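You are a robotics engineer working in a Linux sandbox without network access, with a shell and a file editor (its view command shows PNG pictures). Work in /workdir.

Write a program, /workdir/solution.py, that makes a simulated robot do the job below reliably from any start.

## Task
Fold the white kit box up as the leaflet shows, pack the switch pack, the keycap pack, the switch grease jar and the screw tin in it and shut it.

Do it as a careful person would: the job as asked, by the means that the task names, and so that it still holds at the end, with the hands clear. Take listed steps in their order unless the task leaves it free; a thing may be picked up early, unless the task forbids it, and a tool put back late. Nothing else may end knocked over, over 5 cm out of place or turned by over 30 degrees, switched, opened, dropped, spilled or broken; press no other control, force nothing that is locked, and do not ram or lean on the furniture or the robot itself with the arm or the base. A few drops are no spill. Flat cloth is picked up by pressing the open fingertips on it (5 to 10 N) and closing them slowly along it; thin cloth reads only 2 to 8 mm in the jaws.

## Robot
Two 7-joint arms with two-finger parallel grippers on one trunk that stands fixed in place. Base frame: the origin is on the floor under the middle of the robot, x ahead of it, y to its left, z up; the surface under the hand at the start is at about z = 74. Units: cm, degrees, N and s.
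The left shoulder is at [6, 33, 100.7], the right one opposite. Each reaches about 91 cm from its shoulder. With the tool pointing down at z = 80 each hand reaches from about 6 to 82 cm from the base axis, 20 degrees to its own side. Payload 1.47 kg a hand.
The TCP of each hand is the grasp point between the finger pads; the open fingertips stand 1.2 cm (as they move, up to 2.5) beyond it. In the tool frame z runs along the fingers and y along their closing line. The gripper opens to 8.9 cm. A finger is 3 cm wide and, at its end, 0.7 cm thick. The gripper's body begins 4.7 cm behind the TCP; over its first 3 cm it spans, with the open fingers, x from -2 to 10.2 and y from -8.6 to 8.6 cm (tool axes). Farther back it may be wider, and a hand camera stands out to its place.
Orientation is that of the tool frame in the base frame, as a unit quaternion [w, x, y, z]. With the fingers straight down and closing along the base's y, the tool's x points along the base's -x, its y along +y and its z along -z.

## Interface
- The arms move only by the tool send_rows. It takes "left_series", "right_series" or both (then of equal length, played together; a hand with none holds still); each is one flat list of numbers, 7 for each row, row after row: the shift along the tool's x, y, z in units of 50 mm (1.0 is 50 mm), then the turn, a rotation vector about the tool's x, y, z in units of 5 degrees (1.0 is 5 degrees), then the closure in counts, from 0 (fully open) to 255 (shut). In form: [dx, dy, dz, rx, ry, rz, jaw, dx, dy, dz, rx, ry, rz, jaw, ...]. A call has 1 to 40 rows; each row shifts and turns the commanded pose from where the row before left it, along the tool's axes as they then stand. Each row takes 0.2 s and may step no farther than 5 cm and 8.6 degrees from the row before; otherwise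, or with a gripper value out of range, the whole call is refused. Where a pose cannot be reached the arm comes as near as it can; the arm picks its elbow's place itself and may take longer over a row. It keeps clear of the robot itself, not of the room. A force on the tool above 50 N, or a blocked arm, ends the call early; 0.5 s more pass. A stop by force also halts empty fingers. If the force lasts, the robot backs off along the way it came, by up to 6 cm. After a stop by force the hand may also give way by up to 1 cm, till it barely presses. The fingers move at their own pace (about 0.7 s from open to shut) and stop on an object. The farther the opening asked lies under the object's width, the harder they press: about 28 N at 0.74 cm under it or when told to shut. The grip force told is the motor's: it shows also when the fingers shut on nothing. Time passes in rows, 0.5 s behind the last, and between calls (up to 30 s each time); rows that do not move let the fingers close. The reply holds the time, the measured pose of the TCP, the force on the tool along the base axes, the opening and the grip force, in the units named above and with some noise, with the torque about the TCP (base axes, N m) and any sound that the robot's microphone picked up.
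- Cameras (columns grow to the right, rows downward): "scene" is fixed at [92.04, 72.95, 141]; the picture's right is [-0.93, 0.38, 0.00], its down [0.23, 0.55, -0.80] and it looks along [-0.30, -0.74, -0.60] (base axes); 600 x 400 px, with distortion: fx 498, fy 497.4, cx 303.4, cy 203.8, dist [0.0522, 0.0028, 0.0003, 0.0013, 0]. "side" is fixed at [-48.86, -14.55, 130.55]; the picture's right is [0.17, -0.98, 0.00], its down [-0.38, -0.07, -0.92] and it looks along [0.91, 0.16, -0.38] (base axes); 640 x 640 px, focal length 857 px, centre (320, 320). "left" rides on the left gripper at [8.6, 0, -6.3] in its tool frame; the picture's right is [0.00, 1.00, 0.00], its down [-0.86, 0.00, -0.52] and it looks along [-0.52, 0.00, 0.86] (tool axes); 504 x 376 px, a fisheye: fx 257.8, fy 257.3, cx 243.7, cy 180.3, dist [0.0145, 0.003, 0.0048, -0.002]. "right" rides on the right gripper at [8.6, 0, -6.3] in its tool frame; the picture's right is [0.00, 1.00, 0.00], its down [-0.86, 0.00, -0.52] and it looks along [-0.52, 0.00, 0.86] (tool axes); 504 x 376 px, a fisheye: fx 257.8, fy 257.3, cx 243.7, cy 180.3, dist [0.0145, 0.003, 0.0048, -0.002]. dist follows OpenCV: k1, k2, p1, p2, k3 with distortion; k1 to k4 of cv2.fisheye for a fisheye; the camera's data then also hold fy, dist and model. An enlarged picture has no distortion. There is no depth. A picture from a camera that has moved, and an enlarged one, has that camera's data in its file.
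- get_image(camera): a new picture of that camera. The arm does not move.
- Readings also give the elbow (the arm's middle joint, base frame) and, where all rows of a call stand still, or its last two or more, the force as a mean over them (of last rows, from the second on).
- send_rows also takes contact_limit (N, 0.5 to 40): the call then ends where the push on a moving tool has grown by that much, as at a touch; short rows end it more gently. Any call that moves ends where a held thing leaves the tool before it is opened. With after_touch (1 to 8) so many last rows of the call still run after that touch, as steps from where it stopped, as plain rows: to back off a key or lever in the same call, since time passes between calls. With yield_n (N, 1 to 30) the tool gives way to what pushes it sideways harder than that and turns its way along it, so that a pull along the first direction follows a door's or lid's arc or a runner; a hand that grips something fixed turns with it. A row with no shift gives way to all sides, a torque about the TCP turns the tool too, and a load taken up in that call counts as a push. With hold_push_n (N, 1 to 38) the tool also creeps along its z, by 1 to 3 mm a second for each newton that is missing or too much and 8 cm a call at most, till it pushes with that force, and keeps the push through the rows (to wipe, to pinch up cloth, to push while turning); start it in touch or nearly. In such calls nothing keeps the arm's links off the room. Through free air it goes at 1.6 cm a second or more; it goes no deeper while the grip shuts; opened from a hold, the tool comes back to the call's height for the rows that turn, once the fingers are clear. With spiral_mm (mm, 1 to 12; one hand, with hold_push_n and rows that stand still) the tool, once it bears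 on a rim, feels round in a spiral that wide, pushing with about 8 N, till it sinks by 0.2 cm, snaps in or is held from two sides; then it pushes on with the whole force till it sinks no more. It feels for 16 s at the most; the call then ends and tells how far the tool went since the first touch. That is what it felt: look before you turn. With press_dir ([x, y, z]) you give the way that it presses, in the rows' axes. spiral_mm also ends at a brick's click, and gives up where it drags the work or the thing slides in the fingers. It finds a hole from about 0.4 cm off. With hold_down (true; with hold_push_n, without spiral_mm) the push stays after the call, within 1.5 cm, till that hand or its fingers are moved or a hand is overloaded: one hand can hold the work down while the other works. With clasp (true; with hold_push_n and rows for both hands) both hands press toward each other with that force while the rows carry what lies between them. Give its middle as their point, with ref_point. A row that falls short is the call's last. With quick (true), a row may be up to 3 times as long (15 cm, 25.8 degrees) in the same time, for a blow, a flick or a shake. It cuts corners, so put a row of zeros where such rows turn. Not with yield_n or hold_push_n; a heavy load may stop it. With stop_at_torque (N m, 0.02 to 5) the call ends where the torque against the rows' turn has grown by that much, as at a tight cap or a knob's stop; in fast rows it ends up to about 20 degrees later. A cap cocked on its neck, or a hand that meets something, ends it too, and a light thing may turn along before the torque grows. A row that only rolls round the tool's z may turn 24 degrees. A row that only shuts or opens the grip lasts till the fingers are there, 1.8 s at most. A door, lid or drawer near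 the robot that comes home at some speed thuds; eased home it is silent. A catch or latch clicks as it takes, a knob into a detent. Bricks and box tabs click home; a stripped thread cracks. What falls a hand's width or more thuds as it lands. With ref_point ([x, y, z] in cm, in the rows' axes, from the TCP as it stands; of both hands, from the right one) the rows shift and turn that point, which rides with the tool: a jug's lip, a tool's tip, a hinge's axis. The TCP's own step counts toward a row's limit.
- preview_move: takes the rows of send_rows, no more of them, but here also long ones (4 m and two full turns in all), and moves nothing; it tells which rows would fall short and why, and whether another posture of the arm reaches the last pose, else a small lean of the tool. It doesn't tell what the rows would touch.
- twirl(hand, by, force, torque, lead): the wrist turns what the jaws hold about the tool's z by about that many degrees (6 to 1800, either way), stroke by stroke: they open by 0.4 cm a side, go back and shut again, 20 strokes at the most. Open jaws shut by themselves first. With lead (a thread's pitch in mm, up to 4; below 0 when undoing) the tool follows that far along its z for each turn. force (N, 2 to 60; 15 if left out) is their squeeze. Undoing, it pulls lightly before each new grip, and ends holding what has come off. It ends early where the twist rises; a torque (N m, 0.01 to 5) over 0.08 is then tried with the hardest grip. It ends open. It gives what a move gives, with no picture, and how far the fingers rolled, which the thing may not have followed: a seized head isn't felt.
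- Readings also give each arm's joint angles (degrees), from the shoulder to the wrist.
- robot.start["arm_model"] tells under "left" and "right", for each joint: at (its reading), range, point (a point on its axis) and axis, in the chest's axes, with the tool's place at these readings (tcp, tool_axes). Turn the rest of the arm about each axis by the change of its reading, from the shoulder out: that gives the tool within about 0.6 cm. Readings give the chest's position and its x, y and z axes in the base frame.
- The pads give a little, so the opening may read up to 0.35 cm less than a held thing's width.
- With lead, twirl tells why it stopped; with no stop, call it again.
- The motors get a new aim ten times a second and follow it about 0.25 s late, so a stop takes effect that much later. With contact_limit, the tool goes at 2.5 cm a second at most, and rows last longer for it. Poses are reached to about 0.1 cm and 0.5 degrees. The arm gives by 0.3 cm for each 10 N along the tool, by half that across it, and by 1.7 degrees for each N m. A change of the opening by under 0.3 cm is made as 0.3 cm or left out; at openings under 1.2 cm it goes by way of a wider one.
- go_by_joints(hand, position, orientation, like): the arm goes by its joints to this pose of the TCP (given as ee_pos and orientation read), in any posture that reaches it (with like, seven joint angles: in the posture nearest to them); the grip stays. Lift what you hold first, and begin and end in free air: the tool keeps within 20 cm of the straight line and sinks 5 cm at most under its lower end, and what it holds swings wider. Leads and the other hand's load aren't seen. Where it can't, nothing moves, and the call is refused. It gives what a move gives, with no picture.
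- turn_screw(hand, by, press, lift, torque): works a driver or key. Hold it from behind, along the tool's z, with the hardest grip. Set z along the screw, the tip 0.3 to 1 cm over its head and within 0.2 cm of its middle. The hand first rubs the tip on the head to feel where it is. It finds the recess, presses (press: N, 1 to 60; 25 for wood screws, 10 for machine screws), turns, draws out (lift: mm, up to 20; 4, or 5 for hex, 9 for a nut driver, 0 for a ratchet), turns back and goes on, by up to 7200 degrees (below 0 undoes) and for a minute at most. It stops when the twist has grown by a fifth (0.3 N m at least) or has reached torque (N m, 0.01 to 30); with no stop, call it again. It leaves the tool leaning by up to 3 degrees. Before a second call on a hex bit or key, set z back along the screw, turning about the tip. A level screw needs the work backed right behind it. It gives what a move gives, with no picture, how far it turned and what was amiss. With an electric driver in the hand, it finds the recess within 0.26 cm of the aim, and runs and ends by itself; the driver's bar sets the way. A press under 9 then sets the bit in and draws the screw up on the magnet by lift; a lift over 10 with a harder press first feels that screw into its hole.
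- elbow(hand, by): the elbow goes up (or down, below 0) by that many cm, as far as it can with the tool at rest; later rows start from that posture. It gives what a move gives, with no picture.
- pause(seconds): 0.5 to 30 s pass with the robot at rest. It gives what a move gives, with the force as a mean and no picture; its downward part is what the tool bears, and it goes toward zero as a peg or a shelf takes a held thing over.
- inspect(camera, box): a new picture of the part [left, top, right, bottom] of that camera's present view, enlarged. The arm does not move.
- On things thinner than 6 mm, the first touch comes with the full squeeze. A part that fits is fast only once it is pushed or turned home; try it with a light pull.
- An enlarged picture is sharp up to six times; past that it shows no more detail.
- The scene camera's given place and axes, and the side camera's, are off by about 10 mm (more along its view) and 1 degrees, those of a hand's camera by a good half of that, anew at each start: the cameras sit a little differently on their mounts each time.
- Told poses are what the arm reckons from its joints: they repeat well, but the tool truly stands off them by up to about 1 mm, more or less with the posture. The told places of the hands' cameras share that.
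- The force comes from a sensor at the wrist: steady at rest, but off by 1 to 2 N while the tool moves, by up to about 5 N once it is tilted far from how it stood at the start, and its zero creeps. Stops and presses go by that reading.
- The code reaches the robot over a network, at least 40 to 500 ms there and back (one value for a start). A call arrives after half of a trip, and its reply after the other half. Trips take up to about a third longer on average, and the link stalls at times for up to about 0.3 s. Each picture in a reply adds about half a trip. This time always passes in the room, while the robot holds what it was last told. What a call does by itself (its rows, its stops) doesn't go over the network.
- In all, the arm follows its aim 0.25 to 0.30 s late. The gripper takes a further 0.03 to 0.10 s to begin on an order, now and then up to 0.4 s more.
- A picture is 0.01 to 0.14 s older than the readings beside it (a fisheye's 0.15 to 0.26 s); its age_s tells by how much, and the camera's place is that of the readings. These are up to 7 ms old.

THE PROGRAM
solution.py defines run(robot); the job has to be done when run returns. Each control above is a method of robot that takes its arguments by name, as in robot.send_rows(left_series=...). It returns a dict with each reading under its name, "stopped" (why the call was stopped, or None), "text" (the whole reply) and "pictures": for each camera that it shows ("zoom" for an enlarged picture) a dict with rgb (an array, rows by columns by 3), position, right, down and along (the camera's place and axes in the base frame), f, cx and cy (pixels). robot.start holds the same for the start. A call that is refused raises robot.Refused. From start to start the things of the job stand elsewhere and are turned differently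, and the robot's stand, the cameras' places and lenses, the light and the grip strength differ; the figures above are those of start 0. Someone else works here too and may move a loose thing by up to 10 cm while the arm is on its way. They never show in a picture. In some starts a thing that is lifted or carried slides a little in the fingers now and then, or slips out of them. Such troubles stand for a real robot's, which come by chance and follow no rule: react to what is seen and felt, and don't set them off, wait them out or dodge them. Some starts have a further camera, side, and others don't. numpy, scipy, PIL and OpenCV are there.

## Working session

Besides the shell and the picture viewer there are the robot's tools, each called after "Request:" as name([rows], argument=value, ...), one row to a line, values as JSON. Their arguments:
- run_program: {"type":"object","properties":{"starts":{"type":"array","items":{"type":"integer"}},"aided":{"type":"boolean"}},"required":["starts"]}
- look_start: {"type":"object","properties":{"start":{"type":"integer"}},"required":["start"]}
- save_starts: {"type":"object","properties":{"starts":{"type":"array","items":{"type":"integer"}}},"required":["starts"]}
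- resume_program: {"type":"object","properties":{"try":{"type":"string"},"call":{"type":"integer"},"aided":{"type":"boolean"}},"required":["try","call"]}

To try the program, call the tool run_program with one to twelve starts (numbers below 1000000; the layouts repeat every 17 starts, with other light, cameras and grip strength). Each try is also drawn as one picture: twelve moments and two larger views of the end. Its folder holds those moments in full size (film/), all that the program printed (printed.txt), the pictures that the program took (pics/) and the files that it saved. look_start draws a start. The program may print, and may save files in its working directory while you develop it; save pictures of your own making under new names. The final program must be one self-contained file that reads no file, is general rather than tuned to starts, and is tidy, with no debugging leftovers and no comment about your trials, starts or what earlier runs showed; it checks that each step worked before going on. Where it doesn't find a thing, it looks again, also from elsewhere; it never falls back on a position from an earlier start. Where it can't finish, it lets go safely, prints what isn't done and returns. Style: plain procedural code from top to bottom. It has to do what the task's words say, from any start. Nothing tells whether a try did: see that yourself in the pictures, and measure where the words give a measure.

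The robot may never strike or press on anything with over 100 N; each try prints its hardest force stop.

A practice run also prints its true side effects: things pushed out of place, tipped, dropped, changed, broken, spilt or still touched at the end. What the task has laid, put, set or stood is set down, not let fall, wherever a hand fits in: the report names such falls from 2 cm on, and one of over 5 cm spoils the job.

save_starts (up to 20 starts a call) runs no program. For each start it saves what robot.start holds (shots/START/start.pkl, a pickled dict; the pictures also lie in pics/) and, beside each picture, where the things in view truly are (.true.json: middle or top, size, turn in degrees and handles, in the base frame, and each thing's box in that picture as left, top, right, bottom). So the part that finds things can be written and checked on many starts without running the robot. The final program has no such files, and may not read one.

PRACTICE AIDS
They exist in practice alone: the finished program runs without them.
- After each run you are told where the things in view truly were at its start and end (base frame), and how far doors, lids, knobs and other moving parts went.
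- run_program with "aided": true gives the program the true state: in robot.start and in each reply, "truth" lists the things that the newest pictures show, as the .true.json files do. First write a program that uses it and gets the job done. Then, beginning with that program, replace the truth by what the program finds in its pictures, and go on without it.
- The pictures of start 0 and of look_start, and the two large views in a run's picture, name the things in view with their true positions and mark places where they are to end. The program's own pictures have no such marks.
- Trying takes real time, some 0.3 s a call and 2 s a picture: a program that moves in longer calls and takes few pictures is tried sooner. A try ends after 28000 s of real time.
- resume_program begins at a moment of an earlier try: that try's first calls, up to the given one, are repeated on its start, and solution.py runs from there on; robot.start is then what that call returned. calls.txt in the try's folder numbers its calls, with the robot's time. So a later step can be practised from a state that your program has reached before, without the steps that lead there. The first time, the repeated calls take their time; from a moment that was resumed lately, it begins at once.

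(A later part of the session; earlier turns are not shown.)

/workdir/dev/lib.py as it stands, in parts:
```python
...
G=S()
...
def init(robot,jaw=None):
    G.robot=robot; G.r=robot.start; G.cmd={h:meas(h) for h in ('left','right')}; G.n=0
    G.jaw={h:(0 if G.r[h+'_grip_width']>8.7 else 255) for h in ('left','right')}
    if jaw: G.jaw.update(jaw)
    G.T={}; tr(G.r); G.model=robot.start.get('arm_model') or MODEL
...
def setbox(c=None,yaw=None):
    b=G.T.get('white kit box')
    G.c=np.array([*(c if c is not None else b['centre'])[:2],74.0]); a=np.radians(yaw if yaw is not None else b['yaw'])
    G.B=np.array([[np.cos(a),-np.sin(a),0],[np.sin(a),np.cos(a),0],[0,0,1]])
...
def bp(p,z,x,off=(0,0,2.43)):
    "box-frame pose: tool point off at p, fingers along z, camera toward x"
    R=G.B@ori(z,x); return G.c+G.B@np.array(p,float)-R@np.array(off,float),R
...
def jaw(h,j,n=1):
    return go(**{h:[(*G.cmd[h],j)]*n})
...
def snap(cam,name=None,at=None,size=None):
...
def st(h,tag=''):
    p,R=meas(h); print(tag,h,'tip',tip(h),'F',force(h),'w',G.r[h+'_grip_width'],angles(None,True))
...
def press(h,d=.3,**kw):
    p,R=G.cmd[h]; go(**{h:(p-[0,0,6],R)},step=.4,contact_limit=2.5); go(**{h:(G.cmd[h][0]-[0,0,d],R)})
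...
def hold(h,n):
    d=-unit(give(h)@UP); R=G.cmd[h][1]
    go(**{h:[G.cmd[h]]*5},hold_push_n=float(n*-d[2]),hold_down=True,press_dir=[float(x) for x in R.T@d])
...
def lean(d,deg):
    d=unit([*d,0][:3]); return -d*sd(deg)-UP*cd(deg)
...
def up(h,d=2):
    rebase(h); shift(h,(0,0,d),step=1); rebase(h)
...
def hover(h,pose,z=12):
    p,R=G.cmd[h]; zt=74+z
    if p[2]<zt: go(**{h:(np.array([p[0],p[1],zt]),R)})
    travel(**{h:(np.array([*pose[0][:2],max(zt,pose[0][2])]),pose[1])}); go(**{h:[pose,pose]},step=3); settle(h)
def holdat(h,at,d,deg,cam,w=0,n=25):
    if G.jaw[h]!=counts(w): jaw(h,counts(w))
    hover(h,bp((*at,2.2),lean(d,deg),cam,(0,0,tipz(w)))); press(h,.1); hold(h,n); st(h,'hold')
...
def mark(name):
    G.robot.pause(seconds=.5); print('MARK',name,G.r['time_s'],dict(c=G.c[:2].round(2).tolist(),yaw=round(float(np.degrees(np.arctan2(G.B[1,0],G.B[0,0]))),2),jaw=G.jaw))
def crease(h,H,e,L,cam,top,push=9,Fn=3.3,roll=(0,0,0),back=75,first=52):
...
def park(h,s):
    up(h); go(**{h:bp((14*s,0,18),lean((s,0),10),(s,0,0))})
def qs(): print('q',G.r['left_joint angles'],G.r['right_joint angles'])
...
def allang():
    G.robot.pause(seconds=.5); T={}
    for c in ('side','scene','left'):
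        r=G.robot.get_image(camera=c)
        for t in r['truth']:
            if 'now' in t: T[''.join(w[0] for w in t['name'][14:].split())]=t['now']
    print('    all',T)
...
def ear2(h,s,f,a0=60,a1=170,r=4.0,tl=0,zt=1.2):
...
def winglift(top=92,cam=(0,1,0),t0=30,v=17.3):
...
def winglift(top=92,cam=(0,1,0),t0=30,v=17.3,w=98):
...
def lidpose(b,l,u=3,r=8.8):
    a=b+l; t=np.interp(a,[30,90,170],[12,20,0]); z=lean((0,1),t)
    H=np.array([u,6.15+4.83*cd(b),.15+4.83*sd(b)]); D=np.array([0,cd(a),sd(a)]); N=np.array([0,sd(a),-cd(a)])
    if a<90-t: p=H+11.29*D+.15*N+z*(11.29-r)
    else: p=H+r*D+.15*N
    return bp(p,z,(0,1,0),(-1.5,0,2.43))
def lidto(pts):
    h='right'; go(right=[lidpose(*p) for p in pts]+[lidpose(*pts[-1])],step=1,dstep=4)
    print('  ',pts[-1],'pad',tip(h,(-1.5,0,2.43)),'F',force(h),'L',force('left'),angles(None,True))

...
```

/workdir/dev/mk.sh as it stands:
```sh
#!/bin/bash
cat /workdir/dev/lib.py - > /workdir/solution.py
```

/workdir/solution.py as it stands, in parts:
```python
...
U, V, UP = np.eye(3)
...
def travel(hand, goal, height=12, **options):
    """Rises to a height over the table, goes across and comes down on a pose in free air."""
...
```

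```bash
cd /workdir; sed -n '/^def run/,$p' runs/032_start7/solution.py; echo ------; sed -n '/^def run/,$p' runs/043_start7/solution.py; echo -----; cat dev/mont.py dev/ortho.py dev/lay.py dev/k.py; ls runs | tail -20
```

```text
def run(robot):
    init(robot,dict(left=255,right=255)); setbox((40.0,-10.5),-135.7)
    h='left'; e=np.array([0,-1.,0]); cam=(-1,0,0); sy=np.sign(ori(-UP,cam)[:,1]@-e); C=give(h)
    def s(tag):
        print('  ',tag,'tip',tip(h),'F',force(h),'w',G.r[h+'_grip_width'],G.r[h+'_gripper_force'],'R',force('right'),[t['now'] for n in ('front wall','wall top','inner wall') for t in G.r['truth'] if t['name'][14:]==n])
    G.cmd[h]=bp((-2,-5.82,1.4),-UP,cam); z0=tip(h)[2]
    def P(tw,f=0,w=None):
        w=G.r[h+'_grip_width']; p,R=bp((-2,-6.31,z0),lean((1,0),tw),cam,(0,-sy*w/2,2.43)); return p-C@UP*f,R
    go(left=[P(0)]*2); s('level')
    for k in range(3):
        for tw in (8,-8): go(left=[P(tw,-2)]*2,dstep=4); s(tw)
    go(left=[P(0)]*2); s('level')
    for f in (10,20,30,36,42,46):
        go(left=[P(0,f)]*3); s(f)
        if 'click' in G.r['text']: break
    go(left=[P(0)]*2); s('level')
    jaw(h,counts(3)); s('open'); shift(h,(0,0,9),step=1.5); s('off')
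------
def run(robot):
    init(robot,dict(left=255,right=255)); setbox((40.0,-10.55),-135.7)
    lidto([(88,65)]); snap('scene','152',(0,-2,6),24)
    up('left',.9); st('left','up'); shift('left',(0,.9,0),step=.3); st('left','push'); snap('scene','push',(0,-2,6),24); allang()
    go(right=[lidpose(88,l) for l in (68,72,76,78)],step=.4,contact_limit=12); st('right','in'); snap('scene','165',(0,-2,6),24); allang()
    shift('left',(0,-3,1)); shift('left',(-3,-3,6))
    go(right=[lidpose(90,l) for l in (80,84,88,92)],step=.4,contact_limit=12); st('right','shut'); snap('scene','180',(0,-2,6),30); allang()
    shift('right',(0,0,-1),step=.2,contact_limit=10); st('right','home'); allang()
    up('right',2); allang(); up('right',6); snap('scene','free',(0,0,6),36); allang(); robot.pause(seconds=10); allang()
-----
import sys,glob,os
from PIL import Image
run=sorted(glob.glob('/workdir/runs/*'))[-1] if len(sys.argv)<2 or sys.argv[1]=='-' else glob.glob(f'/workdir/runs/{sys.argv[1]}*')[0]
fs=sorted(glob.glob(run+'/s[0-9]*.png'))
cols=int(sys.argv[2]) if len(sys.argv)>2 else 3
w=int(sys.argv[3]) if len(sys.argv)>3 else 500
if len(sys.argv)>4: fs=[fs[int(k)-1] for k in sys.argv[4].split(',')]
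ims=[Image.open(f) for f in fs]; ims=[i.resize((w,int(i.height*w/i.width)),Image.LANCZOS) for i in ims]
rows=[ims[k:k+cols] for k in range(0,len(ims),cols)]
W=Image.new('RGB',(w*cols,sum(max(i.height for i in r) for r in rows) or 1)); y=0
for r in rows:
    for k,i in enumerate(r): W.paste(i,(k*w,y))
    y+=max(i.height for i in r)
W.save('/workdir/dev/m.png'); print(run)
import pickle,json,glob,numpy as np,cv2,sys
def project(p,P):
    d=P-np.array(p['position']); x=d@np.array(p['right']); y=d@np.array(p['down']); z=d@np.array(p['along'])
    z=np.maximum(z,1e-3); a=x/z;b=y/z
    m=p.get('model'); k=p.get('dist')
    if m=='fisheye':
        r=np.hypot(a,b)+1e-9; t=np.arctan(r); td=t*(1+k[0]*t**2+k[1]*t**4+k[2]*t**6+k[3]*t**8); a=a*td/r;b=b*td/r
    elif m=='radial':
        r2=a*a+b*b; s=1+k[0]*r2+k[1]*r2**2+k[4]*r2**3
        a,b=a*s+2*k[2]*a*b+k[3]*(r2+2*a*a), b*s+k[2]*(r2+2*b*b)+2*k[3]*a*b
    return np.stack([p['f']*a+p['cx'],p.get('fy',p['f'])*b+p['cy']],-1)
def ortho(p,c,yaw,ur,vr,s,z):
    a=np.radians(yaw); u,v=np.meshgrid(np.arange(ur[0],ur[1],1/s),np.arange(vr[1],vr[0],-1/s))
    P=np.stack([c[0]+u*np.cos(a)-v*np.sin(a),c[1]+u*np.sin(a)+v*np.cos(a),0*u+z],-1)
    q=project(p,P).astype(np.float32)
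    return cv2.remap(p['rgb'],q[...,0],q[...,1],cv2.INTER_CUBIC)
if __name__=='__main__':
    ims=[]
    for i in range(17):
        s=pickle.load(open(f'shots/{i}/start.pkl','rb'))
        b=json.load(open(f'shots/{i}/pics/000_right.true.json'))['things'][0]
        o=ortho(s['pictures']['right'],b['centre'],b['yaw'],(-45,35),(-30,45),4,74.2)
        cv2.putText(o,str(i),(5,20),0,.7,(255,0,0),2)
        a=np.radians(b['yaw']); 
        ims.append(o)
    ims.append(ims[0]*0)
    W=np.vstack([np.hstack(ims[k*6:k*6+6]) for k in range(3)])
    cv2.imwrite('dev/m.png',W[...,::-1])
import json,numpy as np,glob
T=json.load(open('/workdir/dev/tables.json'))
def truth(s):
    D={}
    for f in glob.glob(f'/workdir/shots/{s}/pics/*.true.json'):
        j=json.load(open(f))
        for t in (j if isinstance(j,list) else j.get('things',j.get('truth',[]))): D[t['name']]=t
    return D
def frame(s):
    yaw,c=T[str(s)]; a=np.radians(yaw); U=np.array([np.cos(a),np.sin(a)]); V=np.array([-U[1],U[0]]); return np.array(c),U,V,yaw
def tc(s,p):
    c,U,V,_=frame(s); d=np.array(p[:2])-c; return np.array([-d@U,d@V])
import os,sys; os.chdir('/tmp')
exec(open('/workdir/dev/lib.py').read()); print=builtins.print
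G.model=MODEL; G.T={}
032_start7
033_start7
034_start7
035_start7
036_start7
037_start7
038_start7
039_start7
040_start7
041_start7
042_start7
043_start7
044_start1
044_start11
044_start13
044_start14
044_start15
044_start2
044_start6
044_start8
```

```bash
cd /workdir; for r in 029 030 031 033 038 040 042; do echo "== $r"; sed -n '/^def run/,$p' runs/${r}_start7/solution.py; done; nproc; free -g
```

```text
== 029
def run(robot):
    init(robot,dict(left=255,right=255)); setbox((40.0,-10.5),-135.7)
    h='left'
    def z():
      for box in ([100,235,225,300],[270,235,395,300]):
        r=robot.inspect(camera='right',box=box); G.n+=1; Image.fromarray(np.ascontiguousarray(r['pictures']['zoom']['rgb'][::-1,::-1])).save(f's{G.n:02d}.png')
    z()
    jaw(h,232,3); z(); jaw(h,200,3); z()
== 030
def run(robot):
    init(robot,dict(left=255,right=255)); setbox((40.0,-10.5),-135.7)
    h='left'; C=give(h); p0,R=meas(h); F0=np.array(G.r['left_ft_force'])
    def s(tag):
        print('  ',tag,'tip',tip(h),'F',force(h),'w',G.r[h+'_grip_width'],G.r[h+'_gripper_force'],[(t['name'][14:],t['now']) for t in G.r['truth'] if t['name'][14:] in('front wall','wall top','inner wall')])
    for f in (8,16,24,32,40,48,56):
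        go(left=[(p0-C@(G.B@np.array([0,3,f])),R)]*3); s(f)
        if G.r['stopped']: break
    r=robot.inspect(camera='right',box=[100,235,225,300]); G.n+=1; Image.fromarray(np.ascontiguousarray(r['pictures']['zoom']['rgb'][::-1,::-1])).save(f's{G.n:02d}.png')
    rebase(h); jaw(h,counts(3)); s('open'); shift(h,(0,0,9),step=1.5); s('off')
== 031
def run(robot):
    init(robot,dict(left=169,right=255)); setbox((40.0,-10.5),-135.7)
    h='left'
    def s(tag):
        print('  ',tag,'tip',tip(h),'F',force(h),'R',tip('right'),force('right'),G.r['left_joint angles'],G.r['left_elbow'],G.r['right_joint angles'],G.r['right_elbow'],G.r['time_s'])
    s('start'); snap('scene','a')
    for k in range(6):
        shift(h,(0,0,1.5)); s(k)
        if G.r['stopped']: print(G.r['text']); break
    snap('scene','b')
== 033
def run(robot):
    init(robot,dict(left=169,right=255)); setbox((40.0,-10.55),-135.7)
    up('right'); hover('right',bp((16,17.7,10),-UP,(1,0,0))); qs()
    holdat('left',(-3,17.5),(0,-1),35,(-1,0,0),n=28); qs()
    crease('right',(9.71,17.7),(1,0),3.69,(1,0,0),158,push=10,Fn=3.8); qs(); snap('scene','rw',(0,14,3),44)
    up('left'); holdat('left',(0,15.5),(0,-1),35,(-1,0,0),n=32)
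    crease('right',(0,22.27),(0,1),3.93,(0,1,0),158,push=13,Fn=6.2); qs(); snap('scene','flap',(0,14,3),44)
    up('left'); holdat('left',(5,17.5),(0,-1),35,(-1,0,0),n=28)
    crease('right',(-9.71,17.7),(-1,0),3.69,(-1,0,0),158,push=10,Fn=3.8); qs(); snap('scene','lw',(0,14,3),44)
    up('left',8); mark('lid'); snap('scene','end',(0,14,3),44)
== 038
def run(robot):
    init(robot,dict(left=255,right=255)); setbox((40.0,-10.55),-135.7)
    up('right',8); up('left',4)
    travel(left=bp((-14,0,18),lean((-1,0),10),(-1,0,0)))
    holdat('right',(4.5,0),(1,0),12,(1,0,0),n=20)
    ear2('left',-1,1); park('right',1)
    holdat('left',(-4.5,0),(-1,0),12,(-1,0,0),n=25); qs()
    ear2('right',1,1); snap('scene','ears',(0,8,3),36)
    flatten('right',(9.71,17.7),(1,0),3.93,(1,0,0),26)
    flatten('right',(0,22.27),(0,1),3.93,(0,1,0),44)
    flatten('right',(-9.71,17.7),(-1,0),3.93,(1,0,0),26)
    snap('scene','flat',(0,8,3),36); allang(); mark('creased')
    winglift(); snap('scene','rest',(0,6,8),44); allang(); mark('raised')
== 040
def run(robot):
    init(robot,dict(left=255,right=255)); setbox((40.0,-10.55),-135.7)
    up('left',8)
    holdat('left',(-4.5,-.5),(-1,-.25),14,(-1,0,0),n=25); qs()
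    winglift(); snap('scene','rest',(0,6,8),44); up('left',8); allang(); mark('raised')
    h='left'; hover(h,bp((-5,-5.9,6.5),lean((0,-1),22),(0,-1,0),(-1.2,0,2.43)),14); press(h,.1); hold(h,15); st(h,'hold'); qs()
    jaw('right',255); hover('right',lidpose(38,0),22); qs()
    lidto([(b,0) for b in range(42,66,4)])
    lidto([(67,5),(69,10),(72,15),(75,22)]); snap('scene','97',(0,4,8),40); allang()
    lidto([(78,28),(81,34),(84,40),(86,46),(87,52)]); snap('scene','139',(0,0,6),36); allang()
    lidto([(87,57),(87,62),(87,66)]); snap('scene','153',(0,-2,6),30); allang()
    lidto([(87,70),(87,74),(87,78)]); snap('scene','165',(0,-2,6),30); allang()
    up('left',.3); shift('left',(0,-3,4)); shift('left',(-3,-3,6))
    lidto([(88,82),(89,86),(90,90)]); snap('scene','180',(0,-2,6),30); allang()
    shift('right',(0,0,-1),step=.2,contact_limit=15); st('right','home'); allang()
    up('right',8); snap('scene','free',(0,0,6),36); allang()
== 042
def run(robot):
    init(robot,dict(left=255,right=255)); setbox((40.0,-10.55),-135.7)
    up('right',8); up('left',4)
    travel(left=bp((-14,0,18),lean((-1,0),10),(-1,0,0)))
    holdat('right',(4.5,0),(1,0),12,(1,0,0),n=20)
    ear2('left',-1,1); park('right',1)
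    holdat('left',(-4.5,-.5),(-1,-.25),14,(-1,0,0),n=25); qs()
    ear2('right',1,1); mark('ears')
    winglift(w=81); up('left',8); allang(); mark('raised')
    h='left'; hover(h,bp((-5,-5.9,6.5),lean((0,-1),22),(0,-1,0),(-1.2,0,2.43)),14); press(h,.1); hold(h,15); st(h,'hold'); qs()
    jaw('right',255); p=lidpose(30,0); hover('right',(p[0]+G.B@[0,1.5,0],p[1]),19); qs()
    lidto([(b,0) for b in range(30,63,4)])
    lidto([(64,5),(66,10),(69,15),(73,22)])
    lidto([(76,28),(78,34),(80,40),(82,46)]); snap('scene','128',(0,0,6),30)
    lidto([(83,52),(84,57)]); snap('scene','141',(0,0,6),30); allang()
    lidto([(84,62),(84,68)]); snap('scene','152',(0,-2,6),30); allang(); mark('near')
    up('left',.4); shift('left',(0,1.0,0),step=.3); st('left','push'); snap('scene','push',(0,-2,6),30); allang()
    lidto([(84,72),(84,76),(85,80)]); snap('scene','165',(0,-2,6),30); allang()
    shift('left',(0,-3,1)); shift('left',(-3,-3,6))
    lidto([(87,84),(89,86),(90,90)]); snap('scene','180',(0,-2,6),30); allang()
    shift('right',(0,0,-1),step=.2,contact_limit=10); st('right','home'); allang()
    up('right',8); snap('scene','free',(0,0,6),36); allang(); robot.pause(seconds=10); allang()
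2
               total        used        free      shared  buff/cache   available
Mem:               3           0           3           0           0           3
Swap:              0           0           0
```

```bash
cd /workdir; ls runs/033_start7; wc -l runs/03[23]_start7/calls.txt; cut -c1-110 runs/033_start7/calls.txt | sed -n '135,175p'; cat runs/033_start7/log.txt | cut -c1-200; cat runs/042_start7/log.txt | cut -c1-220 | tail -42; cat runs/043_start7/log.txt | cut -c1-220
```

```text
calls.txt
film
film.png
log.txt
pics
printed.txt
s01.png
s02.png
s03.png
s04.png
solution.py
 149 runs/032_start7/calls.txt
 215 runs/033_start7/calls.txt
 364 total
135 252.9 s send_rows
136 254.6 s send_rows
137 256.8 s send_rows
138 258.5 s send_rows
139 260.2 s send_rows
140 261.9 s send_rows
141 263.0 s send_rows
142 264.2 s send_rows
143 265.5 s send_rows
144 266.8 s send_rows
145 268.1 s send_rows
146 269.4 s send_rows
147 270.4 s send_rows
148 271.5 s send_rows
149 273.6 s send_rows
150 274.6 s send_rows
151 275.9 s send_rows
152 279.4 s send_rows
153 280.5 s send_rows
154 281.4 s send_rows
155 282.7 s send_rows
156 285.1 s send_rows
157 286.6 s send_rows
158 287.5 s send_rows
159 289.4 s send_rows
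160 290.3 s send_rows
161 292.0 s send_rows
162 293.2 s send_rows
163 294.7 s send_rows
164 295.6 s send_rows
165 297.5 s send_rows
166 298.6 s send_rows
167 300.9 s send_rows
168 304.3 s send_rows
169 306.0 s send_rows
170 312.3 s send_rows
171 315.6 s send_rows
172 315.7 s inspect
173 317.0 s send_rows
174 318.3 s send_rows
175 319.6 s send_rows
q [116.9, 32.1, -73.9, 117.7, 37.0, 58.7, 68.4] [3.1, -14.3, -5.5, 150.3, -2.0, 43.7, 135.2]
hold left tip [-2.99 17.54  0.46] F [-0.61  3.53 22.6 ] w 0.0 lbe=74 rbe=72 ls=89 rs=89 iw=99
q [80.6, 57.1, -34.9, 90.0, 85.2, 15.0, 33.6] [3.1, -14.4, -5.5, 150.4, -2.0, 43.7, 135.2]
   press pad [13.87 17.72  0.02] F [0.99 0.01 4.5 ] lbe=74 rbe=72 ls=89 rs=89 iw=99
   in pad [13.68 17.69  0.02] F [18.72  1.29  7.8 ] lbe=74 rbe=72 ls=89 rs=89 iw=99
   52 pad [12.5  17.71  2.95] F [12.86  0.44  8.4 ] rlw=47 lbe=74 rbe=72 ls=89 rs=89 iw=99
   down pad [14.32 17.75  0.43] F [-0.71  0.27  0.3 ] rlw=20 lbe=74 rbe=72 ls=89 rs=89 iw=99
   158 pad [ 7.47 17.74  1.32] F [0.42 0.15 3.5 ] rlw=155 lbe=74 rbe=72 ls=89 rs=89 iw=99
   off pad [12.06 17.73  5.73] F [-0.01  0.42 -0.2 ] rlw=81 lbe=74 rbe=72 ls=89 rs=89 iw=99
q [80.6, 57.0, -34.7, 90.0, 85.3, 14.8, 33.5] [4.6, -4.3, -4.3, 148.9, -0.4, 35.5, 136.2]
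snap 1 rw l=0 rlw=81 bw=-0 llw=0 lf=0 lbe=74 rbe=72 ls=89 rs=89 iw=99
   settle left 0.62
hold left tip [ 0.01 15.45  0.46] F [-0.04  3.54 25.4 ] w 0.0 rlw=81 rbe=72 lbe=74 rs=89 ls=89 iw=99
   press pad [-0.05 26.66  0.03] F [-0.49 -0.64  4.1 ] rlw=81 rbe=72 lbe=74 rs=89 ls=89 iw=99
   in pad [ 0.02 26.22  0.02] F [ 2.3  14.38  5.2 ] rlw=81 rbe=72 lbe=74 rs=89 ls=89 iw=99
   52 pad [ 0.01 24.93  3.04] F [ 2.09 14.45  9.1 ] lf=49 rlw=81 rbe=72 lbe=74 rs=89 ls=89 iw=99
   down pad [ 0.02 26.94  0.33] F [-0.36  0.49  0.2 ] lf=21 rlw=81 rbe=72 lbe=74 rs=89 ls=89 iw=99
   158 pad [ 0.01 19.51  1.02] F [-0.46  3.11  2.8 ] lf=165 rlw=81 rbe=72 lbe=74 rs=89 ls=89 iw=99
   off pad [ 0.05 24.45  5.86] F [-0.14  0.28  0.1 ] lf=87 rlw=81 rbe=72 lbe=74 rs=89 ls=89 iw=99
q [83.6, 53.9, -32.3, 94.4, 86.8, 10.6, 32.0] [4.5, 20.6, -0.3, 115.7, 0.1, 43.4, 49.9]
snap 2 flap l=0 bw=-0 lf=87 rlw=81 rbe=72 lbe=74 llw=0 rs=89 ls=89 iw=99
   settle left 0.84
hold left tip [ 5.05 17.47  0.47] F [ 0.31  3.33 22.1 ] w 0.0 rlw=81 lf=87 rbe=72 lbe=74 rs=89 iw=99 ls=89
   press pad [-13.83  17.71   0.05] F [-1.63  0.48  3.6 ] rlw=81 lf=87 rbe=72 lbe=74 rs=89 ls=89 iw=99
   in pad [-13.7   17.69   0.03] F [-17.33   0.42   1.1 ] rlw=81 lf=87 rbe=72 lbe=74 rs=89 ls=89 iw=99
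   52 pad [-12.56  17.7    2.9 ] F [-11.94  -0.64   6.8 ] rlw=81 llw=46 lf=87 rbe=72 lbe=73 rs=89 ls=89 iw=99
   down pad [-14.38  17.77   0.39] F [-0.5   0.49  0.3 ] rlw=81 llw=19 lf=87 rbe=72 lbe=73 rs=89 ls=89 iw=99
   158 pad [-7.37 17.82  1.15] F [-2.34  0.47  2.8 ] llw=161 rlw=81 lf=87 rbe=72 lbe=73 rs=89 ls=89 iw=99
   off pad [-12.06  17.75   5.71] F [-0.35  0.07  0.1 ] rlw=81 llw=84 lf=87 rbe=72 lbe=73 rs=89 ls=89 iw=99
q [87.2, 58.5, -34.1, 89.0, 74.9, 10.8, 49.5] [6.0, 34.0, 15.5, 96.0, -11.1, 51.7, -18.5]
snap 3 lw rlw=81 l=0 llw=84 lf=87 bw=-0 rbe=72 lbe=73 rs=89 ls=89 iw=99
MARK lid 395.4 {'c': [40.0, -10.55], 'yaw': -135.7, 'jaw': {'left': 255, 'right': 255}}
snap 4 end llw=84 rlw=81 l=0 lf=87 rbe=72 bw=-0 lbe=73 rs=89 ls=89 wt=80
q [83.1, 38.8, -44.6, 111.5, 56.7, 49.5, 47.8] [-8.5, 18.5, 0.6, 128.7, 28.4, 54.7, 14.6]
70 right tip [10.03  9.93 10.67] F [ 0.03  3.18 -4.2 ] w 0.32 rlw=81 ls=89 lbe=90 iw=99 fw=90 wt=80 bw=64 rbe=90 l=-4 lf=87
    L [ 1.99 -0.97 24.3 ]
85 right tip [10.08  7.78 11.26] F [ 1.22  4.4  -0.8 ] w 0.32 rlw=80 ls=89 lbe=90 iw=99 fw=90 wt=80 bw=78 rbe=90 l=-7 lf=87
    L [ 2.21 -1.32 24.4 ]
95 right tip [10.06  6.36 11.42] F [2.13 5.47 1.1 ] w 0.32 rlw=80 ls=89 lbe=90 iw=99 fw=90 wt=80 bw=86 rbe=90 l=-9 lf=87
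    L [ 2.14 -1.81 25.1 ]
snap 1 lift rlw=80 ls=89 lfe=90 lbe=90 iw=99 fw=90 wt=80 bw=86 rbe=90 l=-9
q [83.1, 38.7, -44.6, 111.6, 56.6, 49.6, 47.8] [-10.2, -42.5, 63.4, 168.4, -22.9, 28.8, 105.9]
down right tip [ 9.92 12.85  9.01] F [ 0.37 -1.34 -1.7 ] w 0.32 rlw=81 ls=89 lfe=90 lbe=90 iw=99 fw=90 wt=80 bw=45 l=2 lf=87
free right tip [10.77 11.11 14.74] F [-0.07  0.07  0.2 ] w 3.0 ls=89 lfe=90 lbe=90 iw=99 fw=90 wt=80 rlw=81 bw=38 rbe=90 lf=87
    all {'wt': 80.5, 'lfe': 89.6, 'ls': 88.7, 'rlw': 80.9, 'iw': 98.6, 'fw': 89.5, 'lbe': 90.1, 'bw': 37.6, 'lf': 86.8, 'llw': 83.5}
MARK raised 488.1 {'c': [40.0, -10.55], 'yaw': -135.7, 'jaw': {'left': 255, 'right': 169}}
hold left tip [-4.96 -6.96  4.74] F [-0.36  0.21 15.4 ] w 0.0 lfe=90 wt=80 fw=90 iw=98 rlw=81 ls=89 lf=87 lbe=90 rbe=90 l=1
q [119.7, 24.9, -64.8, 140.4, 73.4, 16.8, 126.5] [2.1, -33.3, 16.7, 161.6, -4.8, 35.5, 60.7]
q [119.6, 24.7, -64.7, 140.4, 73.6, 16.7, 126.5] [-2.2, 20.1, 3.4, 116.1, 9.8, 52.9, 40.1]
   (62, 0) pad [ 3.06 13.17 12.05] F [-0.44  0.98 -0.2 ] L [-0.27 -0.85 16.  ] lf=87 lfe=90 wt=80 fw=90 l=3 iw=98 rlw=81 ls=89 bw=58 llw=84
   (73, 22) pad [ 2.96  7.02 13.7 ] F [-0.22  0.78 -0.4 ] L [ 0.1  -2.19 16.3 ] lf=87 lfe=90 wt=80 l=5 fw=90 iw=98 rlw=81 ls=89 bw=82 rbe=90
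   (82, 46) pad [ 3.    1.59 12.16] F [-0.44  1.69  1.  ] L [-0.12 -1.98 16.4 ] l=31 lfe=90 wt=80 lf=87 fw=90 iw=98 rlw=81 ls=89 llw=84 bw=90
snap 2 128 l=31 lfe=90 wt=80 lf=87 fw=90 iw=98 rlw=81 ls=89 llw=84 bw=90
   (84, 57) pad [ 3.   -0.03 10.82] F [-1.58  1.96  1.  ] L [-0.19 -1.91 16.  ] l=46 lfe=90 wt=80 lf=87 fw=90 iw=98 rlw=84 llw=84 ls=89 bw=90
snap 3 141 l=46 lfe=90 wt=80 lf=87 fw=90 iw=98 rlw=84 llw=84 ls=89 bw=90
    all {'l': 45.8, 'lfe': 89.6, 'wt': 80.5, 'lf': 86.8, 'fw': 89.5, 'iw': 98.5, 'rlw': 84.5, 'llw': 84.5, 'ls': 88.7, 'bw': 90.5}
   (84, 68) pad [ 3.   -0.98  9.47] F [-0.87  1.4   1.2 ] L [-0.2  -0.78 15.6 ] l=58 lfe=90 wt=80 lf=87 fw=90 iw=98 rlw=86 llw=86 ls=89 bw=90
snap 4 152 l=57 lfe=90 wt=80 lf=87 fw=90 iw=98 rlw=86 llw=86 ls=89 bw=90
    all {'l': 57.4, 'lfe': 89.6, 'wt': 80.5, 'lf': 86.8, 'fw': 89.5, 'iw': 98.5, 'rlw': 86.5, 'llw': 86.5, 'ls': 88.7, 'bw': 90.5}
MARK near 523.9 {'c': [40.0, -10.55], 'yaw': -135.7, 'jaw': {'left': 255, 'right': 255}}
push left tip [-5.05 -6.6   4.68] F [ -0.15 -10.47  12.9 ] w 0.0 l=58 lfe=91 wt=81 lf=87 fw=91 iw=98 rlw=87 llw=87 ls=89 bw=90
snap 5 push l=58 lfe=91 wt=81 lf=87 fw=91 iw=98 rlw=87 llw=87 ls=89 bw=90
    all {'l': 58.3, 'lfe': 90.9, 'wt': 80.6, 'lf': 86.8, 'fw': 90.6, 'iw': 98.4, 'rlw': 86.6, 'llw': 86.6, 'ls': 88.8, 'bw': 90.5}
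   (85, 80) pad [ 2.92 -1.67  8.1 ] F [ 4.03  5.71 11.2 ] L [-0.31 -9.48 12.2 ] l=68 lfe=91 wt=82 lf=97 fw=90 iw=97 rlw=87 llw=87 bw=90 ls=89
snap 6 165 l=68 lfe=91 wt=82 lf=97 fw=90 iw=97 rlw=87 llw=87 bw=90 ls=89
    all {'l': 68.3, 'lfe': 90.8, 'wt': 81.7, 'lf': 97.3, 'fw': 90.5, 'iw': 97.4, 'rlw': 87.0, 'llw': 87.0, 'bw': 90.5, 'ls': 88.8}
   >> ['stopped in row 4 (right hand): the force on the tool passed its limit at 65 N (the readings are from after the stop); the commande']
   (90, 90) pad [ 2.85 -1.77  8.  ] F [-0.22  0.63  1.4 ] L [-0.42 -0.29 -0.3 ] l=69 lf=88 wt=90 rlw=87 iw=89 fw=89 bw=90 rs=89 rbe=90 lfe=90
snap 7 180 l=69 lf=88 wt=90 rlw=87 iw=89 fw=89 bw=90 rs=89 rbe=90 lfe=90
    all {'l': 69.1, 'lf': 87.2, 'wt': 90.5, 'rlw': 87.2, 'iw': 88.6, 'bw': 90.4, 'fw': 89.4, 'rs': 89.2, 'rbe': 89.9, 'lfe': 89.6}
home right tip [ 2.8  -0.19  7.87] F [0.42 0.29 1.3 ] w 0.0 l=70 lf=84 wt=90 rlw=87 iw=89 bw=90 fw=89 rs=89 rbe=90 lfe=90
    all {'l': 70.4, 'lf': 84.5, 'wt': 90.5, 'rlw': 87.3, 'iw': 88.6, 'bw': 89.7, 'fw': 89.4, 'rs': 89.2, 'rbe': 89.9, 'lfe': 89.6}
snap 8 free l=48 lf=84 rlw=81 bw=67 wt=90 lfe=90 rbe=90 llw=84 fw=89 iw=89
    all {'l': 47.7, 'lf': 84.5, 'rlw': 81.3, 'bw': 67.3, 'wt': 90.5, 'lfe': 89.6, 'rbe': 89.9, 'llw': 83.6, 'fw': 89.4, 'iw': 88.6}
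    all {'l': 47.7, 'lf': 84.5, 'rlw': 81.3, 'bw': 67.3, 'wt': 90.5, 'lfe': 89.6, 'rbe': 89.9, 'llw': 83.6, 'fw': 89.4, 'iw': 88.7}
   (88, 65) pad [ 2.97 -1.45  9.09] F [-0.17  2.26  1.2 ] L [-0.39 -2.55 16.5 ] l=61 wt=80 lf=87 fw=90 iw=98 rlw=87 llw=87 ls=89 bw=90 rbe=90
snap 1 152 l=61 lfe=90 wt=80 lf=87 fw=90 iw=98 rlw=87 llw=87 ls=89 bw=90
up left tip [-5.01 -7.4   4.85] F [-0.57 -0.01 -0.4 ] w 0.0 l=62 lfe=90 wt=80 lf=87 fw=90 iw=98 rlw=87 llw=87 bw=90 ls=89
push left tip [-5.05 -6.62  4.86] F [-1.44 -3.62  1.7 ] w 0.0 l=61 lfe=90 wt=80 lf=89 fw=90 iw=98 rlw=87 llw=87 ls=89 bw=90
snap 2 push l=61 lfe=90 wt=80 lf=89 fw=90 iw=98 rlw=87 llw=87 ls=89 bw=90
    all {'l': 61.0, 'lfe': 90.4, 'wt': 80.5, 'lf': 88.9, 'fw': 90.2, 'iw': 98.5, 'rlw': 86.7, 'llw': 86.7, 'ls': 88.8, 'bw': 90.5}
in right tip [ 2.96 -0.72  7.15] F [0.19 1.49 1.6 ] w 0.0 l=75 wt=81 lfe=90 lf=99 fw=90 iw=98 rlw=87 llw=87 rs=89 bw=90
snap 3 165 l=75 wt=81 lfe=90 lf=99 fw=90 iw=98 rlw=87 llw=87 rs=89 bw=90
    all {'l': 75.3, 'wt': 80.6, 'lfe': 89.6, 'lf': 99.0, 'fw': 89.5, 'iw': 98.5, 'rlw': 87.1, 'llw': 87.2, 'rs': 88.7, 'bw': 90.5}
shut right tip [ 2.96 -1.21  4.89] F [1.06 0.08 4.9 ] w 0.0 l=92 wt=81 lf=89 iw=98 fw=90 rlw=88 rs=89 bw=90 rbe=90 lfe=90
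snap 4 180 l=92 wt=81 lf=88 iw=98 fw=90 rlw=88 rs=89 bw=90 rbe=90 lfe=90
    all {'l': 92.6, 'wt': 80.6, 'iw': 98.5, 'lf': 87.7, 'fw': 89.5, 'rlw': 87.8, 'rs': 89.5, 'bw': 90.5, 'rbe': 90.0, 'lfe': 89.6}
home right tip [ 2.97 -1.18  4.78] F [0.28 0.   2.6 ] w 0.0 l=93 wt=81 iw=98 lf=87 fw=90 rlw=88 rs=90 bw=90 rbe=90 lfe=90
    all {'l': 93.0, 'wt': 80.6, 'iw': 98.5, 'lf': 87.3, 'fw': 89.5, 'rlw': 87.8, 'rs': 89.5, 'bw': 90.3, 'rbe': 89.8, 'lfe': 89.6}
    all {'l': 83.4, 'lf': 92.7, 'wt': 80.6, 'iw': 98.5, 'rlw': 87.6, 'fw': 89.5, 'rs': 89.5, 'bw': 86.4, 'rbe': 89.3, 'lfe': 89.6}
snap 5 free l=83 lf=93 wt=81 rlw=88 iw=98 fw=90 lfe=90 rs=90 bw=86 rbe=89
    all {'l': 83.4, 'lf': 92.7, 'wt': 80.6, 'rlw': 87.6, 'iw': 98.5, 'fw': 89.5, 'lfe': 89.6, 'rs': 89.5, 'bw': 86.4, 'rbe': 89.3}
    all {'l': 83.4, 'lf': 92.7, 'wt': 80.6, 'rlw': 87.6, 'iw': 98.5, 'fw': 89.5, 'lfe': 89.6, 'rs': 89.5, 'bw': 86.4, 'rbe': 89.3}
```

```bash
cd /workdir; cp solution.py /tmp/keep_solution.py; dev/mk.sh <<'EOF'
def run(robot):
    init(robot,dict(left=169,right=255)); setbox((40.0,-10.55),-135.7)
    up('right'); hover('right',bp((16,17.7,10),-UP,(1,0,0)))
    holdat('left',(-3,17.5),(0,-1),35,(-1,0,0),n=28)
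    crease('right',(9.71,17.7),(1,0),3.69,(1,0,0),148,push=10,Fn=3.8)
    up('left'); holdat('left',(0,15.5),(0,-1),35,(-1,0,0),n=32)
    crease('right',(0,22.27),(0,1),3.93,(0,1,0),136,push=13,Fn=6.2)
    up('left'); holdat('left',(5,17.5),(0,-1),35,(-1,0,0),n=28)
    crease('right',(-9.71,17.7),(-1,0),3.69,(-1,0,0),144,push=10,Fn=3.8)
    up('left',8); mark('lid'); allang()
    up('right',8); up('left',4)
    travel(left=bp((-14,0,18),lean((-1,0),10),(-1,0,0)))
    holdat('right',(4.5,0),(1,0),12,(1,0,0),n=20)
    ear2('left',-1,1); park('right',1)
    holdat('left',(-4.5,-.5),(-1,-.25),14,(-1,0,0),n=25); qs()
    ear2('right',1,1); mark('ears')
    winglift(w=77); up('left',8); allang(); mark('raised')
    h='left'; hover(h,bp((-6,-5.9,6.5),lean((0,-1),15),(0,-1,0),(-1.2,0,2.43)),14); press(h,.1); hold(h,15); st(h,'hold'); qs()
    jaw('right',255); p=lidpose(30,0); hover('right',(p[0]+G.B@[0,1.5,0],p[1]),19); qs()
    lidto([(b,0) for b in range(30,63,4)])
    lidto([(64,5),(66,10),(69,15),(73,22)])
    lidto([(76,28),(78,34),(80,40),(82,46)]); snap('scene','128',(0,0,6),30); allang()
    lidto([(83,52),(84,57)]); snap('scene','141',(0,0,6),30); allang(); mark('a')
    lidto([(84,62),(85,66)]); snap('scene','151',(0,-2,6),30); allang(); mark('near')
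EOF
```

```text
(no output)
```

Request:
resume_program(try="033_start7", call=149, aided=true)

```text
start 7: the program ran to its end; ended at 529 s after 154 calls; force stops 0; side effects: parts box roll is still touched; parts box lid is still touched; picture: runs/045_start7/film.png
truly, at the start (base frame, cm): white kit box middle [44.2, -10.4, 74.1], turned -136.0 degrees; switch pack middle [61.3, 1.4, 74.9], turned -37.0 degrees; white kit box inside top [44.3, -10.5, 74.3], turned -136.0 degrees; keycap pack middle [64.4, 8.9, 74.8], turned 129.0 degrees; switch grease jar middle [72.3, 13.4, 75.0], turned -65.0 degrees; screw tin middle [78.7, 18.2, 74.8], turned -49.0 degrees; white kit box right back ear middle [41.2, -25.3, 74.1], turned to 0.0 degrees (shut 90.0, open 0.0); white kit box back wall middle [50.2, -16.5, 74.1], turned to -0.0 degrees (shut 90.0, open 0.0); white kit box right side middle [35.2, -19.2, 74.1], turned to 0.0 degrees (shut 90.0, open 0.0); white kit box right lid wing middle [47.8, -30.5, 74.1], turned to 0.0 degrees (shut 90.0, open 0.0); white kit box lid middle [55.8, -22.3, 74.1], turned to -0.0 degrees (shut 90.0, open 0.0); white kit box front wall middle [38.2, -4.3, 74.1], turned to -0.0 degrees (shut 90.0, open 0.0); white kit box right front ear middle [29.1, -12.9, 74.1], turned to -0.0 degrees (shut 90.0, open 0.0); white kit box wall top middle [36.3, -2.3, 74.1], turned to -0.0 degrees (shut 90.0, open 0.0); white kit box left back ear middle [59.1, -7.7, 74.1], turned to 0.0 degrees (shut 90.0, open 0.0); white kit box left side middle [53.2, -1.6, 74.1], turned to 0.0 degrees (shut 90.0, open 0.0)
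truly, at the end (base frame, cm): white kit box middle [39.8, -10.2, 74.2], turned -137.0 degrees; switch pack middle [61.3, 1.4, 74.9], turned -37.0 degrees; white kit box inside top [39.9, -10.3, 74.4], turned -137.0 degrees; keycap pack middle [64.4, 8.9, 74.8], turned 129.0 degrees; switch grease jar middle [72.3, 13.4, 75.0], turned -65.0 degrees; screw tin middle [78.7, 18.2, 74.8], turned -49.0 degrees; white kit box lid middle [41.2, -11.7, 83.2], turned to 41.2 degrees (shut 90.0, open 0.0); white kit box left front ear middle [41.1, -0.9, 76.6], turned to 90.4 degrees (shut 90.0, open 0.0); white kit box wall top middle [35.8, -5.9, 79.0], turned to 80.6 degrees (shut 90.0, open 0.0); white kit box lid flap middle [37.4, -7.6, 86.3], turned to 75.3 degrees (shut 90.0, open 0.0); white kit box front wall middle [35.6, -5.7, 76.6], turned to 89.8 degrees (shut 90.0, open 0.0); white kit box inner wall middle [36.0, -6.2, 76.7], turned to 98.5 degrees (shut 90.0, open 0.0); white kit box right lid wing middle [32.9, -17.6, 82.3], turned to 74.1 degrees (shut 90.0, open 0.0); white kit box left lid wing middle [47.7, -3.6, 82.3], turned to 73.5 degrees (shut 90.0, open 0.0); white kit box left side middle [47.2, -3.1, 76.7], turned to 88.5 degrees (shut 90.0, open 0.0); white kit box back wall middle [44.0, -14.6, 76.8], turned to 91.6 degrees (shut 90.0, open 0.0)
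truly, parts that move: white kit box right back ear turns from 90 (shut) to 0 (open) degrees: 0 at the start, 0 to 169.8 on the way, 90.4 at the end; white kit box back wall turns from 90 (shut) to 0 (open) degrees: -0 at the start, -0.1 to 91.6 on the way, 91.6 at the end; white kit box right side turns from 90 (shut) to 0 (open) degrees: 0 at the start, 0 to 88.7 on the way, 88.7 at the end; white kit box right lid wing turns from 90 (shut) to 0 (open) degrees: 0 at the start, 0 to 144.6 on the way, 74.1 at the end; white kit box lid turns from 90 (shut) to 0 (open) degrees: -0 at the start, -8.4 to 41.9 on the way, 41.2 at the end; white kit box front wall turns from 90 (shut) to 0 (open) degrees: -0 at the start, -0 to 89.8 on the way, 89.8 at the end; white kit box right front ear turns from 90 (shut) to 0 (open) degrees: -0 at the start, -0 to 89.6 on the way, 89.6 at the end; white kit box wall top turns from 90 (shut) to 0 (open) degrees: -0 at the start, -0 to 80.6 on the way, 80.6 at the end
```

```bash
cd /workdir; tail -22 runs/045_start7/log.txt | cut -c1-220; grep -n -E "^(.* )?(51|52)[0-9]\.[0-9] s" runs/045_start7/calls.txt | tail -22; python3 dev/mont.py - 2 600
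```

```text
snap 1 lift rlw=76 ls=89 lfe=90 lbe=90 iw=99 fw=90 wt=80 bw=84 rbe=90 l=-8
q [84.1, 39.3, -45.9, 111.5, 57.3, 50.4, 47.6] [10.5, -30.4, 36.2, 168.4, -54.6, 36.3, 125.0]
down right tip [ 9.93 12.91  9.08] F [-1.52 -2.71 -4.1 ] w 0.28 rlw=77 ls=89 lfe=90 lbe=90 iw=99 fw=90 wt=80 bw=46 rbe=90
free right tip [11.13 11.17 14.72] F [-0.29  0.28  0.4 ] w 3.0 ls=89 lfe=90 lbe=90 iw=99 fw=90 wt=80 rlw=75 bw=37 rfe=90 rbe=90
    all {'wt': 80.5, 'lfe': 89.6, 'ls': 88.7, 'iw': 98.6, 'rlw': 75.2, 'fw': 89.5, 'lbe': 89.9, 'bw': 36.8, 'rfe': 89.6, 'lf': 75.4}
MARK raised 486.4 {'c': [40.0, -10.55], 'yaw': -135.7, 'jaw': {'left': 255, 'right': 169}}
hold left tip [-6.01 -7.07  4.86] F [-0.57  0.7  14.2 ] w 0.0 lfe=90 wt=80 fw=90 iw=98 rlw=75 ls=89 rfe=90 lbe=90 lf=75 rbe=90
q [121.5, 32.3, -72.5, 136.4, 63.3, 31.1, 135.4] [22.1, -35.3, -7.7, 164.1, -24.1, 34.6, 70.8]
q [121.5, 32.3, -72.5, 136.4, 63.3, 31.1, 135.4] [25.5, 22.1, -26.3, 115.7, 22.5, 55.1, 31.2]
   (62, 0) pad [ 2.97 13.22 11.92] F [ 0.21  0.5  -0.5 ] L [-0.41 -1.28 15.2 ] lf=75 lfe=90 wt=80 l=3 fw=90 iw=98 rlw=75 ls=89 rfe=90 lbe=90
   (73, 22) pad [ 2.96  7.06 13.56] F [-0.3   1.13 -0.1 ] L [-0.19 -1.91 15.3 ] lfe=90 lf=75 l=6 wt=80 fw=90 iw=98 rlw=75 ls=89 bw=81 rbe=90
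   (82, 46) pad [ 2.98  1.64 12.01] F [-0.37  1.62  1.3 ] L [-0.13 -1.13 14.8 ] lfe=90 l=31 lf=75 wt=80 fw=90 iw=98 rlw=75 ls=89 llw=74 bw=90
snap 2 128 lfe=90 l=31 lf=75 wt=80 fw=90 iw=98 rlw=75 ls=89 llw=74 bw=90
    all {'lfe': 89.6, 'l': 30.9, 'lf': 75.3, 'wt': 80.5, 'fw': 89.5, 'iw': 98.5, 'rlw': 75.1, 'ls': 88.7, 'llw': 74.2, 'bw': 90.5}
   (84, 57) pad [ 2.91  0.29 11.11] F [3.52 7.04 9.2 ] L [-0.39 -3.12 15.5 ] l=42 lfe=90 wt=81 lf=75 fw=90 iw=98 rlw=75 llw=74 ls=89 bw=91
snap 3 141 l=42 lfe=90 wt=81 lf=75 fw=90 iw=98 rlw=75 llw=74 ls=89 bw=91
    all {'l': 41.8, 'lfe': 89.7, 'wt': 80.6, 'lf': 75.3, 'fw': 89.5, 'iw': 98.5, 'rlw': 74.9, 'llw': 74.0, 'ls': 88.7, 'bw': 90.7}
MARK a 520.7 {'c': [40.0, -10.55], 'yaw': -135.7, 'jaw': {'left': 255, 'right': 255}}
   (85, 66) pad [ 2.85  0.14 10.98] F [15.8  20.91 33.1 ] L [-1.03 -2.63 15.4 ] l=42 lfe=90 wt=81 lf=75 fw=90 iw=98 rlw=74 llw=74 ls=89 bw=91
snap 4 151 l=42 lfe=90 wt=81 lf=75 fw=90 iw=98 rlw=74 llw=74 ls=89 bw=91
    all {'l': 41.3, 'lfe': 90.2, 'wt': 80.6, 'lf': 75.3, 'fw': 89.6, 'iw': 98.5, 'rlw': 74.1, 'llw': 73.5, 'ls': 88.5, 'bw': 91.5}
MARK near 525.2 {'c': [40.0, -10.55], 'yaw': -135.7, 'jaw': {'left': 255, 'right': 255}}
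282:282 511.9 s send_rows
283:283 514.6 s send_rows
284:284 517.0 s send_rows
285:285 517.2 s inspect
286:286 518.6 s pause
287:287 518.7 s get_image
288:288 518.9 s get_image
289:289 519.1 s get_image
290:290 520.7 s send_rows
291:291 520.8 s inspect
292:292 522.2 s pause
293:293 522.3 s get_image
294:294 522.5 s get_image
295:295 522.8 s get_image
296:296 524.0 s pause
297:297 525.2 s send_rows
298:298 525.4 s inspect
299:299 526.8 s pause
300:300 527.1 s get_image
301:301 527.3 s get_image
302:302 527.5 s get_image
303:303 528.7 s pause
/workdir/runs/045_start7
```

View /workdir/dev/m.png

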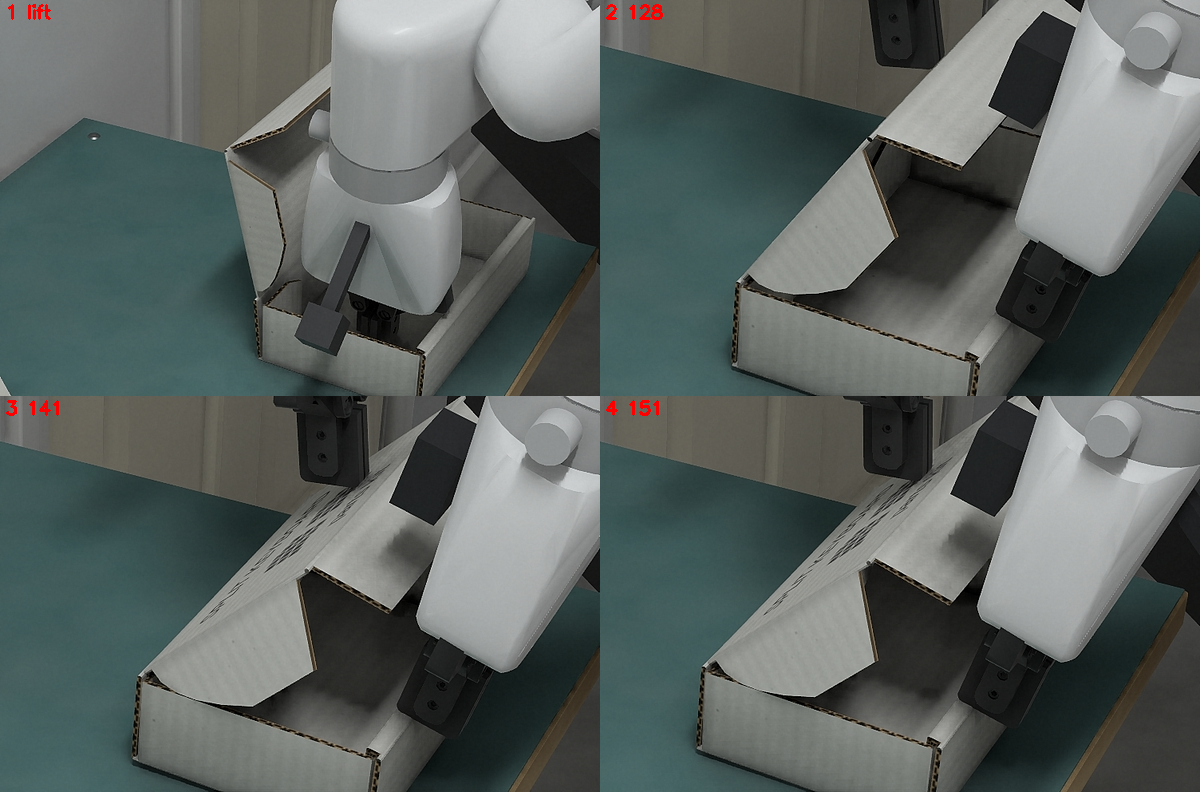

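```bash
cd /workdir; dev/mk.sh <<'EOF'
def run(robot):
    init(robot,dict(left=169,right=255)); setbox((40.0,-10.55),-135.7)
    up('right'); hover('right',bp((16,17.7,10),-UP,(1,0,0)))
    holdat('left',(-3,17.5),(0,-1),35,(-1,0,0),n=28)
    crease('right',(9.71,17.7),(1,0),3.69,(1,0,0),160,push=10,Fn=3.8)
    up('left'); holdat('left',(0,15.5),(0,-1),35,(-1,0,0),n=32)
    crease('right',(0,22.27),(0,1),3.93,(0,1,0),130,push=13,Fn=6.2)
    up('left'); holdat('left',(5,17.5),(0,-1),35,(-1,0,0),n=28)
    crease('right',(-9.71,17.7),(-1,0),3.69,(-1,0,0),157,push=10,Fn=3.8)
    up('left',8); mark('lid'); allang()
    up('right',8); up('left',4)
    travel(left=bp((-14,0,18),lean((-1,0),10),(-1,0,0)))
    holdat('right',(4.5,0),(1,0),12,(1,0,0),n=20)
    ear2('left',-1,1); park('right',1)
    holdat('left',(-4.5,-.5),(-1,-.25),14,(-1,0,0),n=25); qs()
    ear2('right',1,1); mark('ears')
    winglift(w=82); up('left',8); allang(); mark('raised')
    h='left'; hover(h,bp((-6,-5.9,6.5),lean((0,-1),15),(0,-1,0),(-1.2,0,2.43)),14); press(h,.1); hold(h,15); st(h,'hold'); qs()
    jaw('right',255); p=lidpose(30,0); hover('right',(p[0]+G.B@[0,1.5,0],p[1]),19); qs()
    lidto([(b,0) for b in range(30,63,4)])
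    lidto([(64,5),(66,10),(69,15),(73,22)])
    lidto([(76,28),(78,34),(80,40),(82,46)]); allang()
    lidto([(83,52),(84,57)]); snap('scene','141',(0,0,6),30); allang(); mark('a')
    lidto([(84,62),(85,66)]); snap('scene','151',(0,-2,6),30); allang(); mark('near')
EOF
```

```text
(no output)
```

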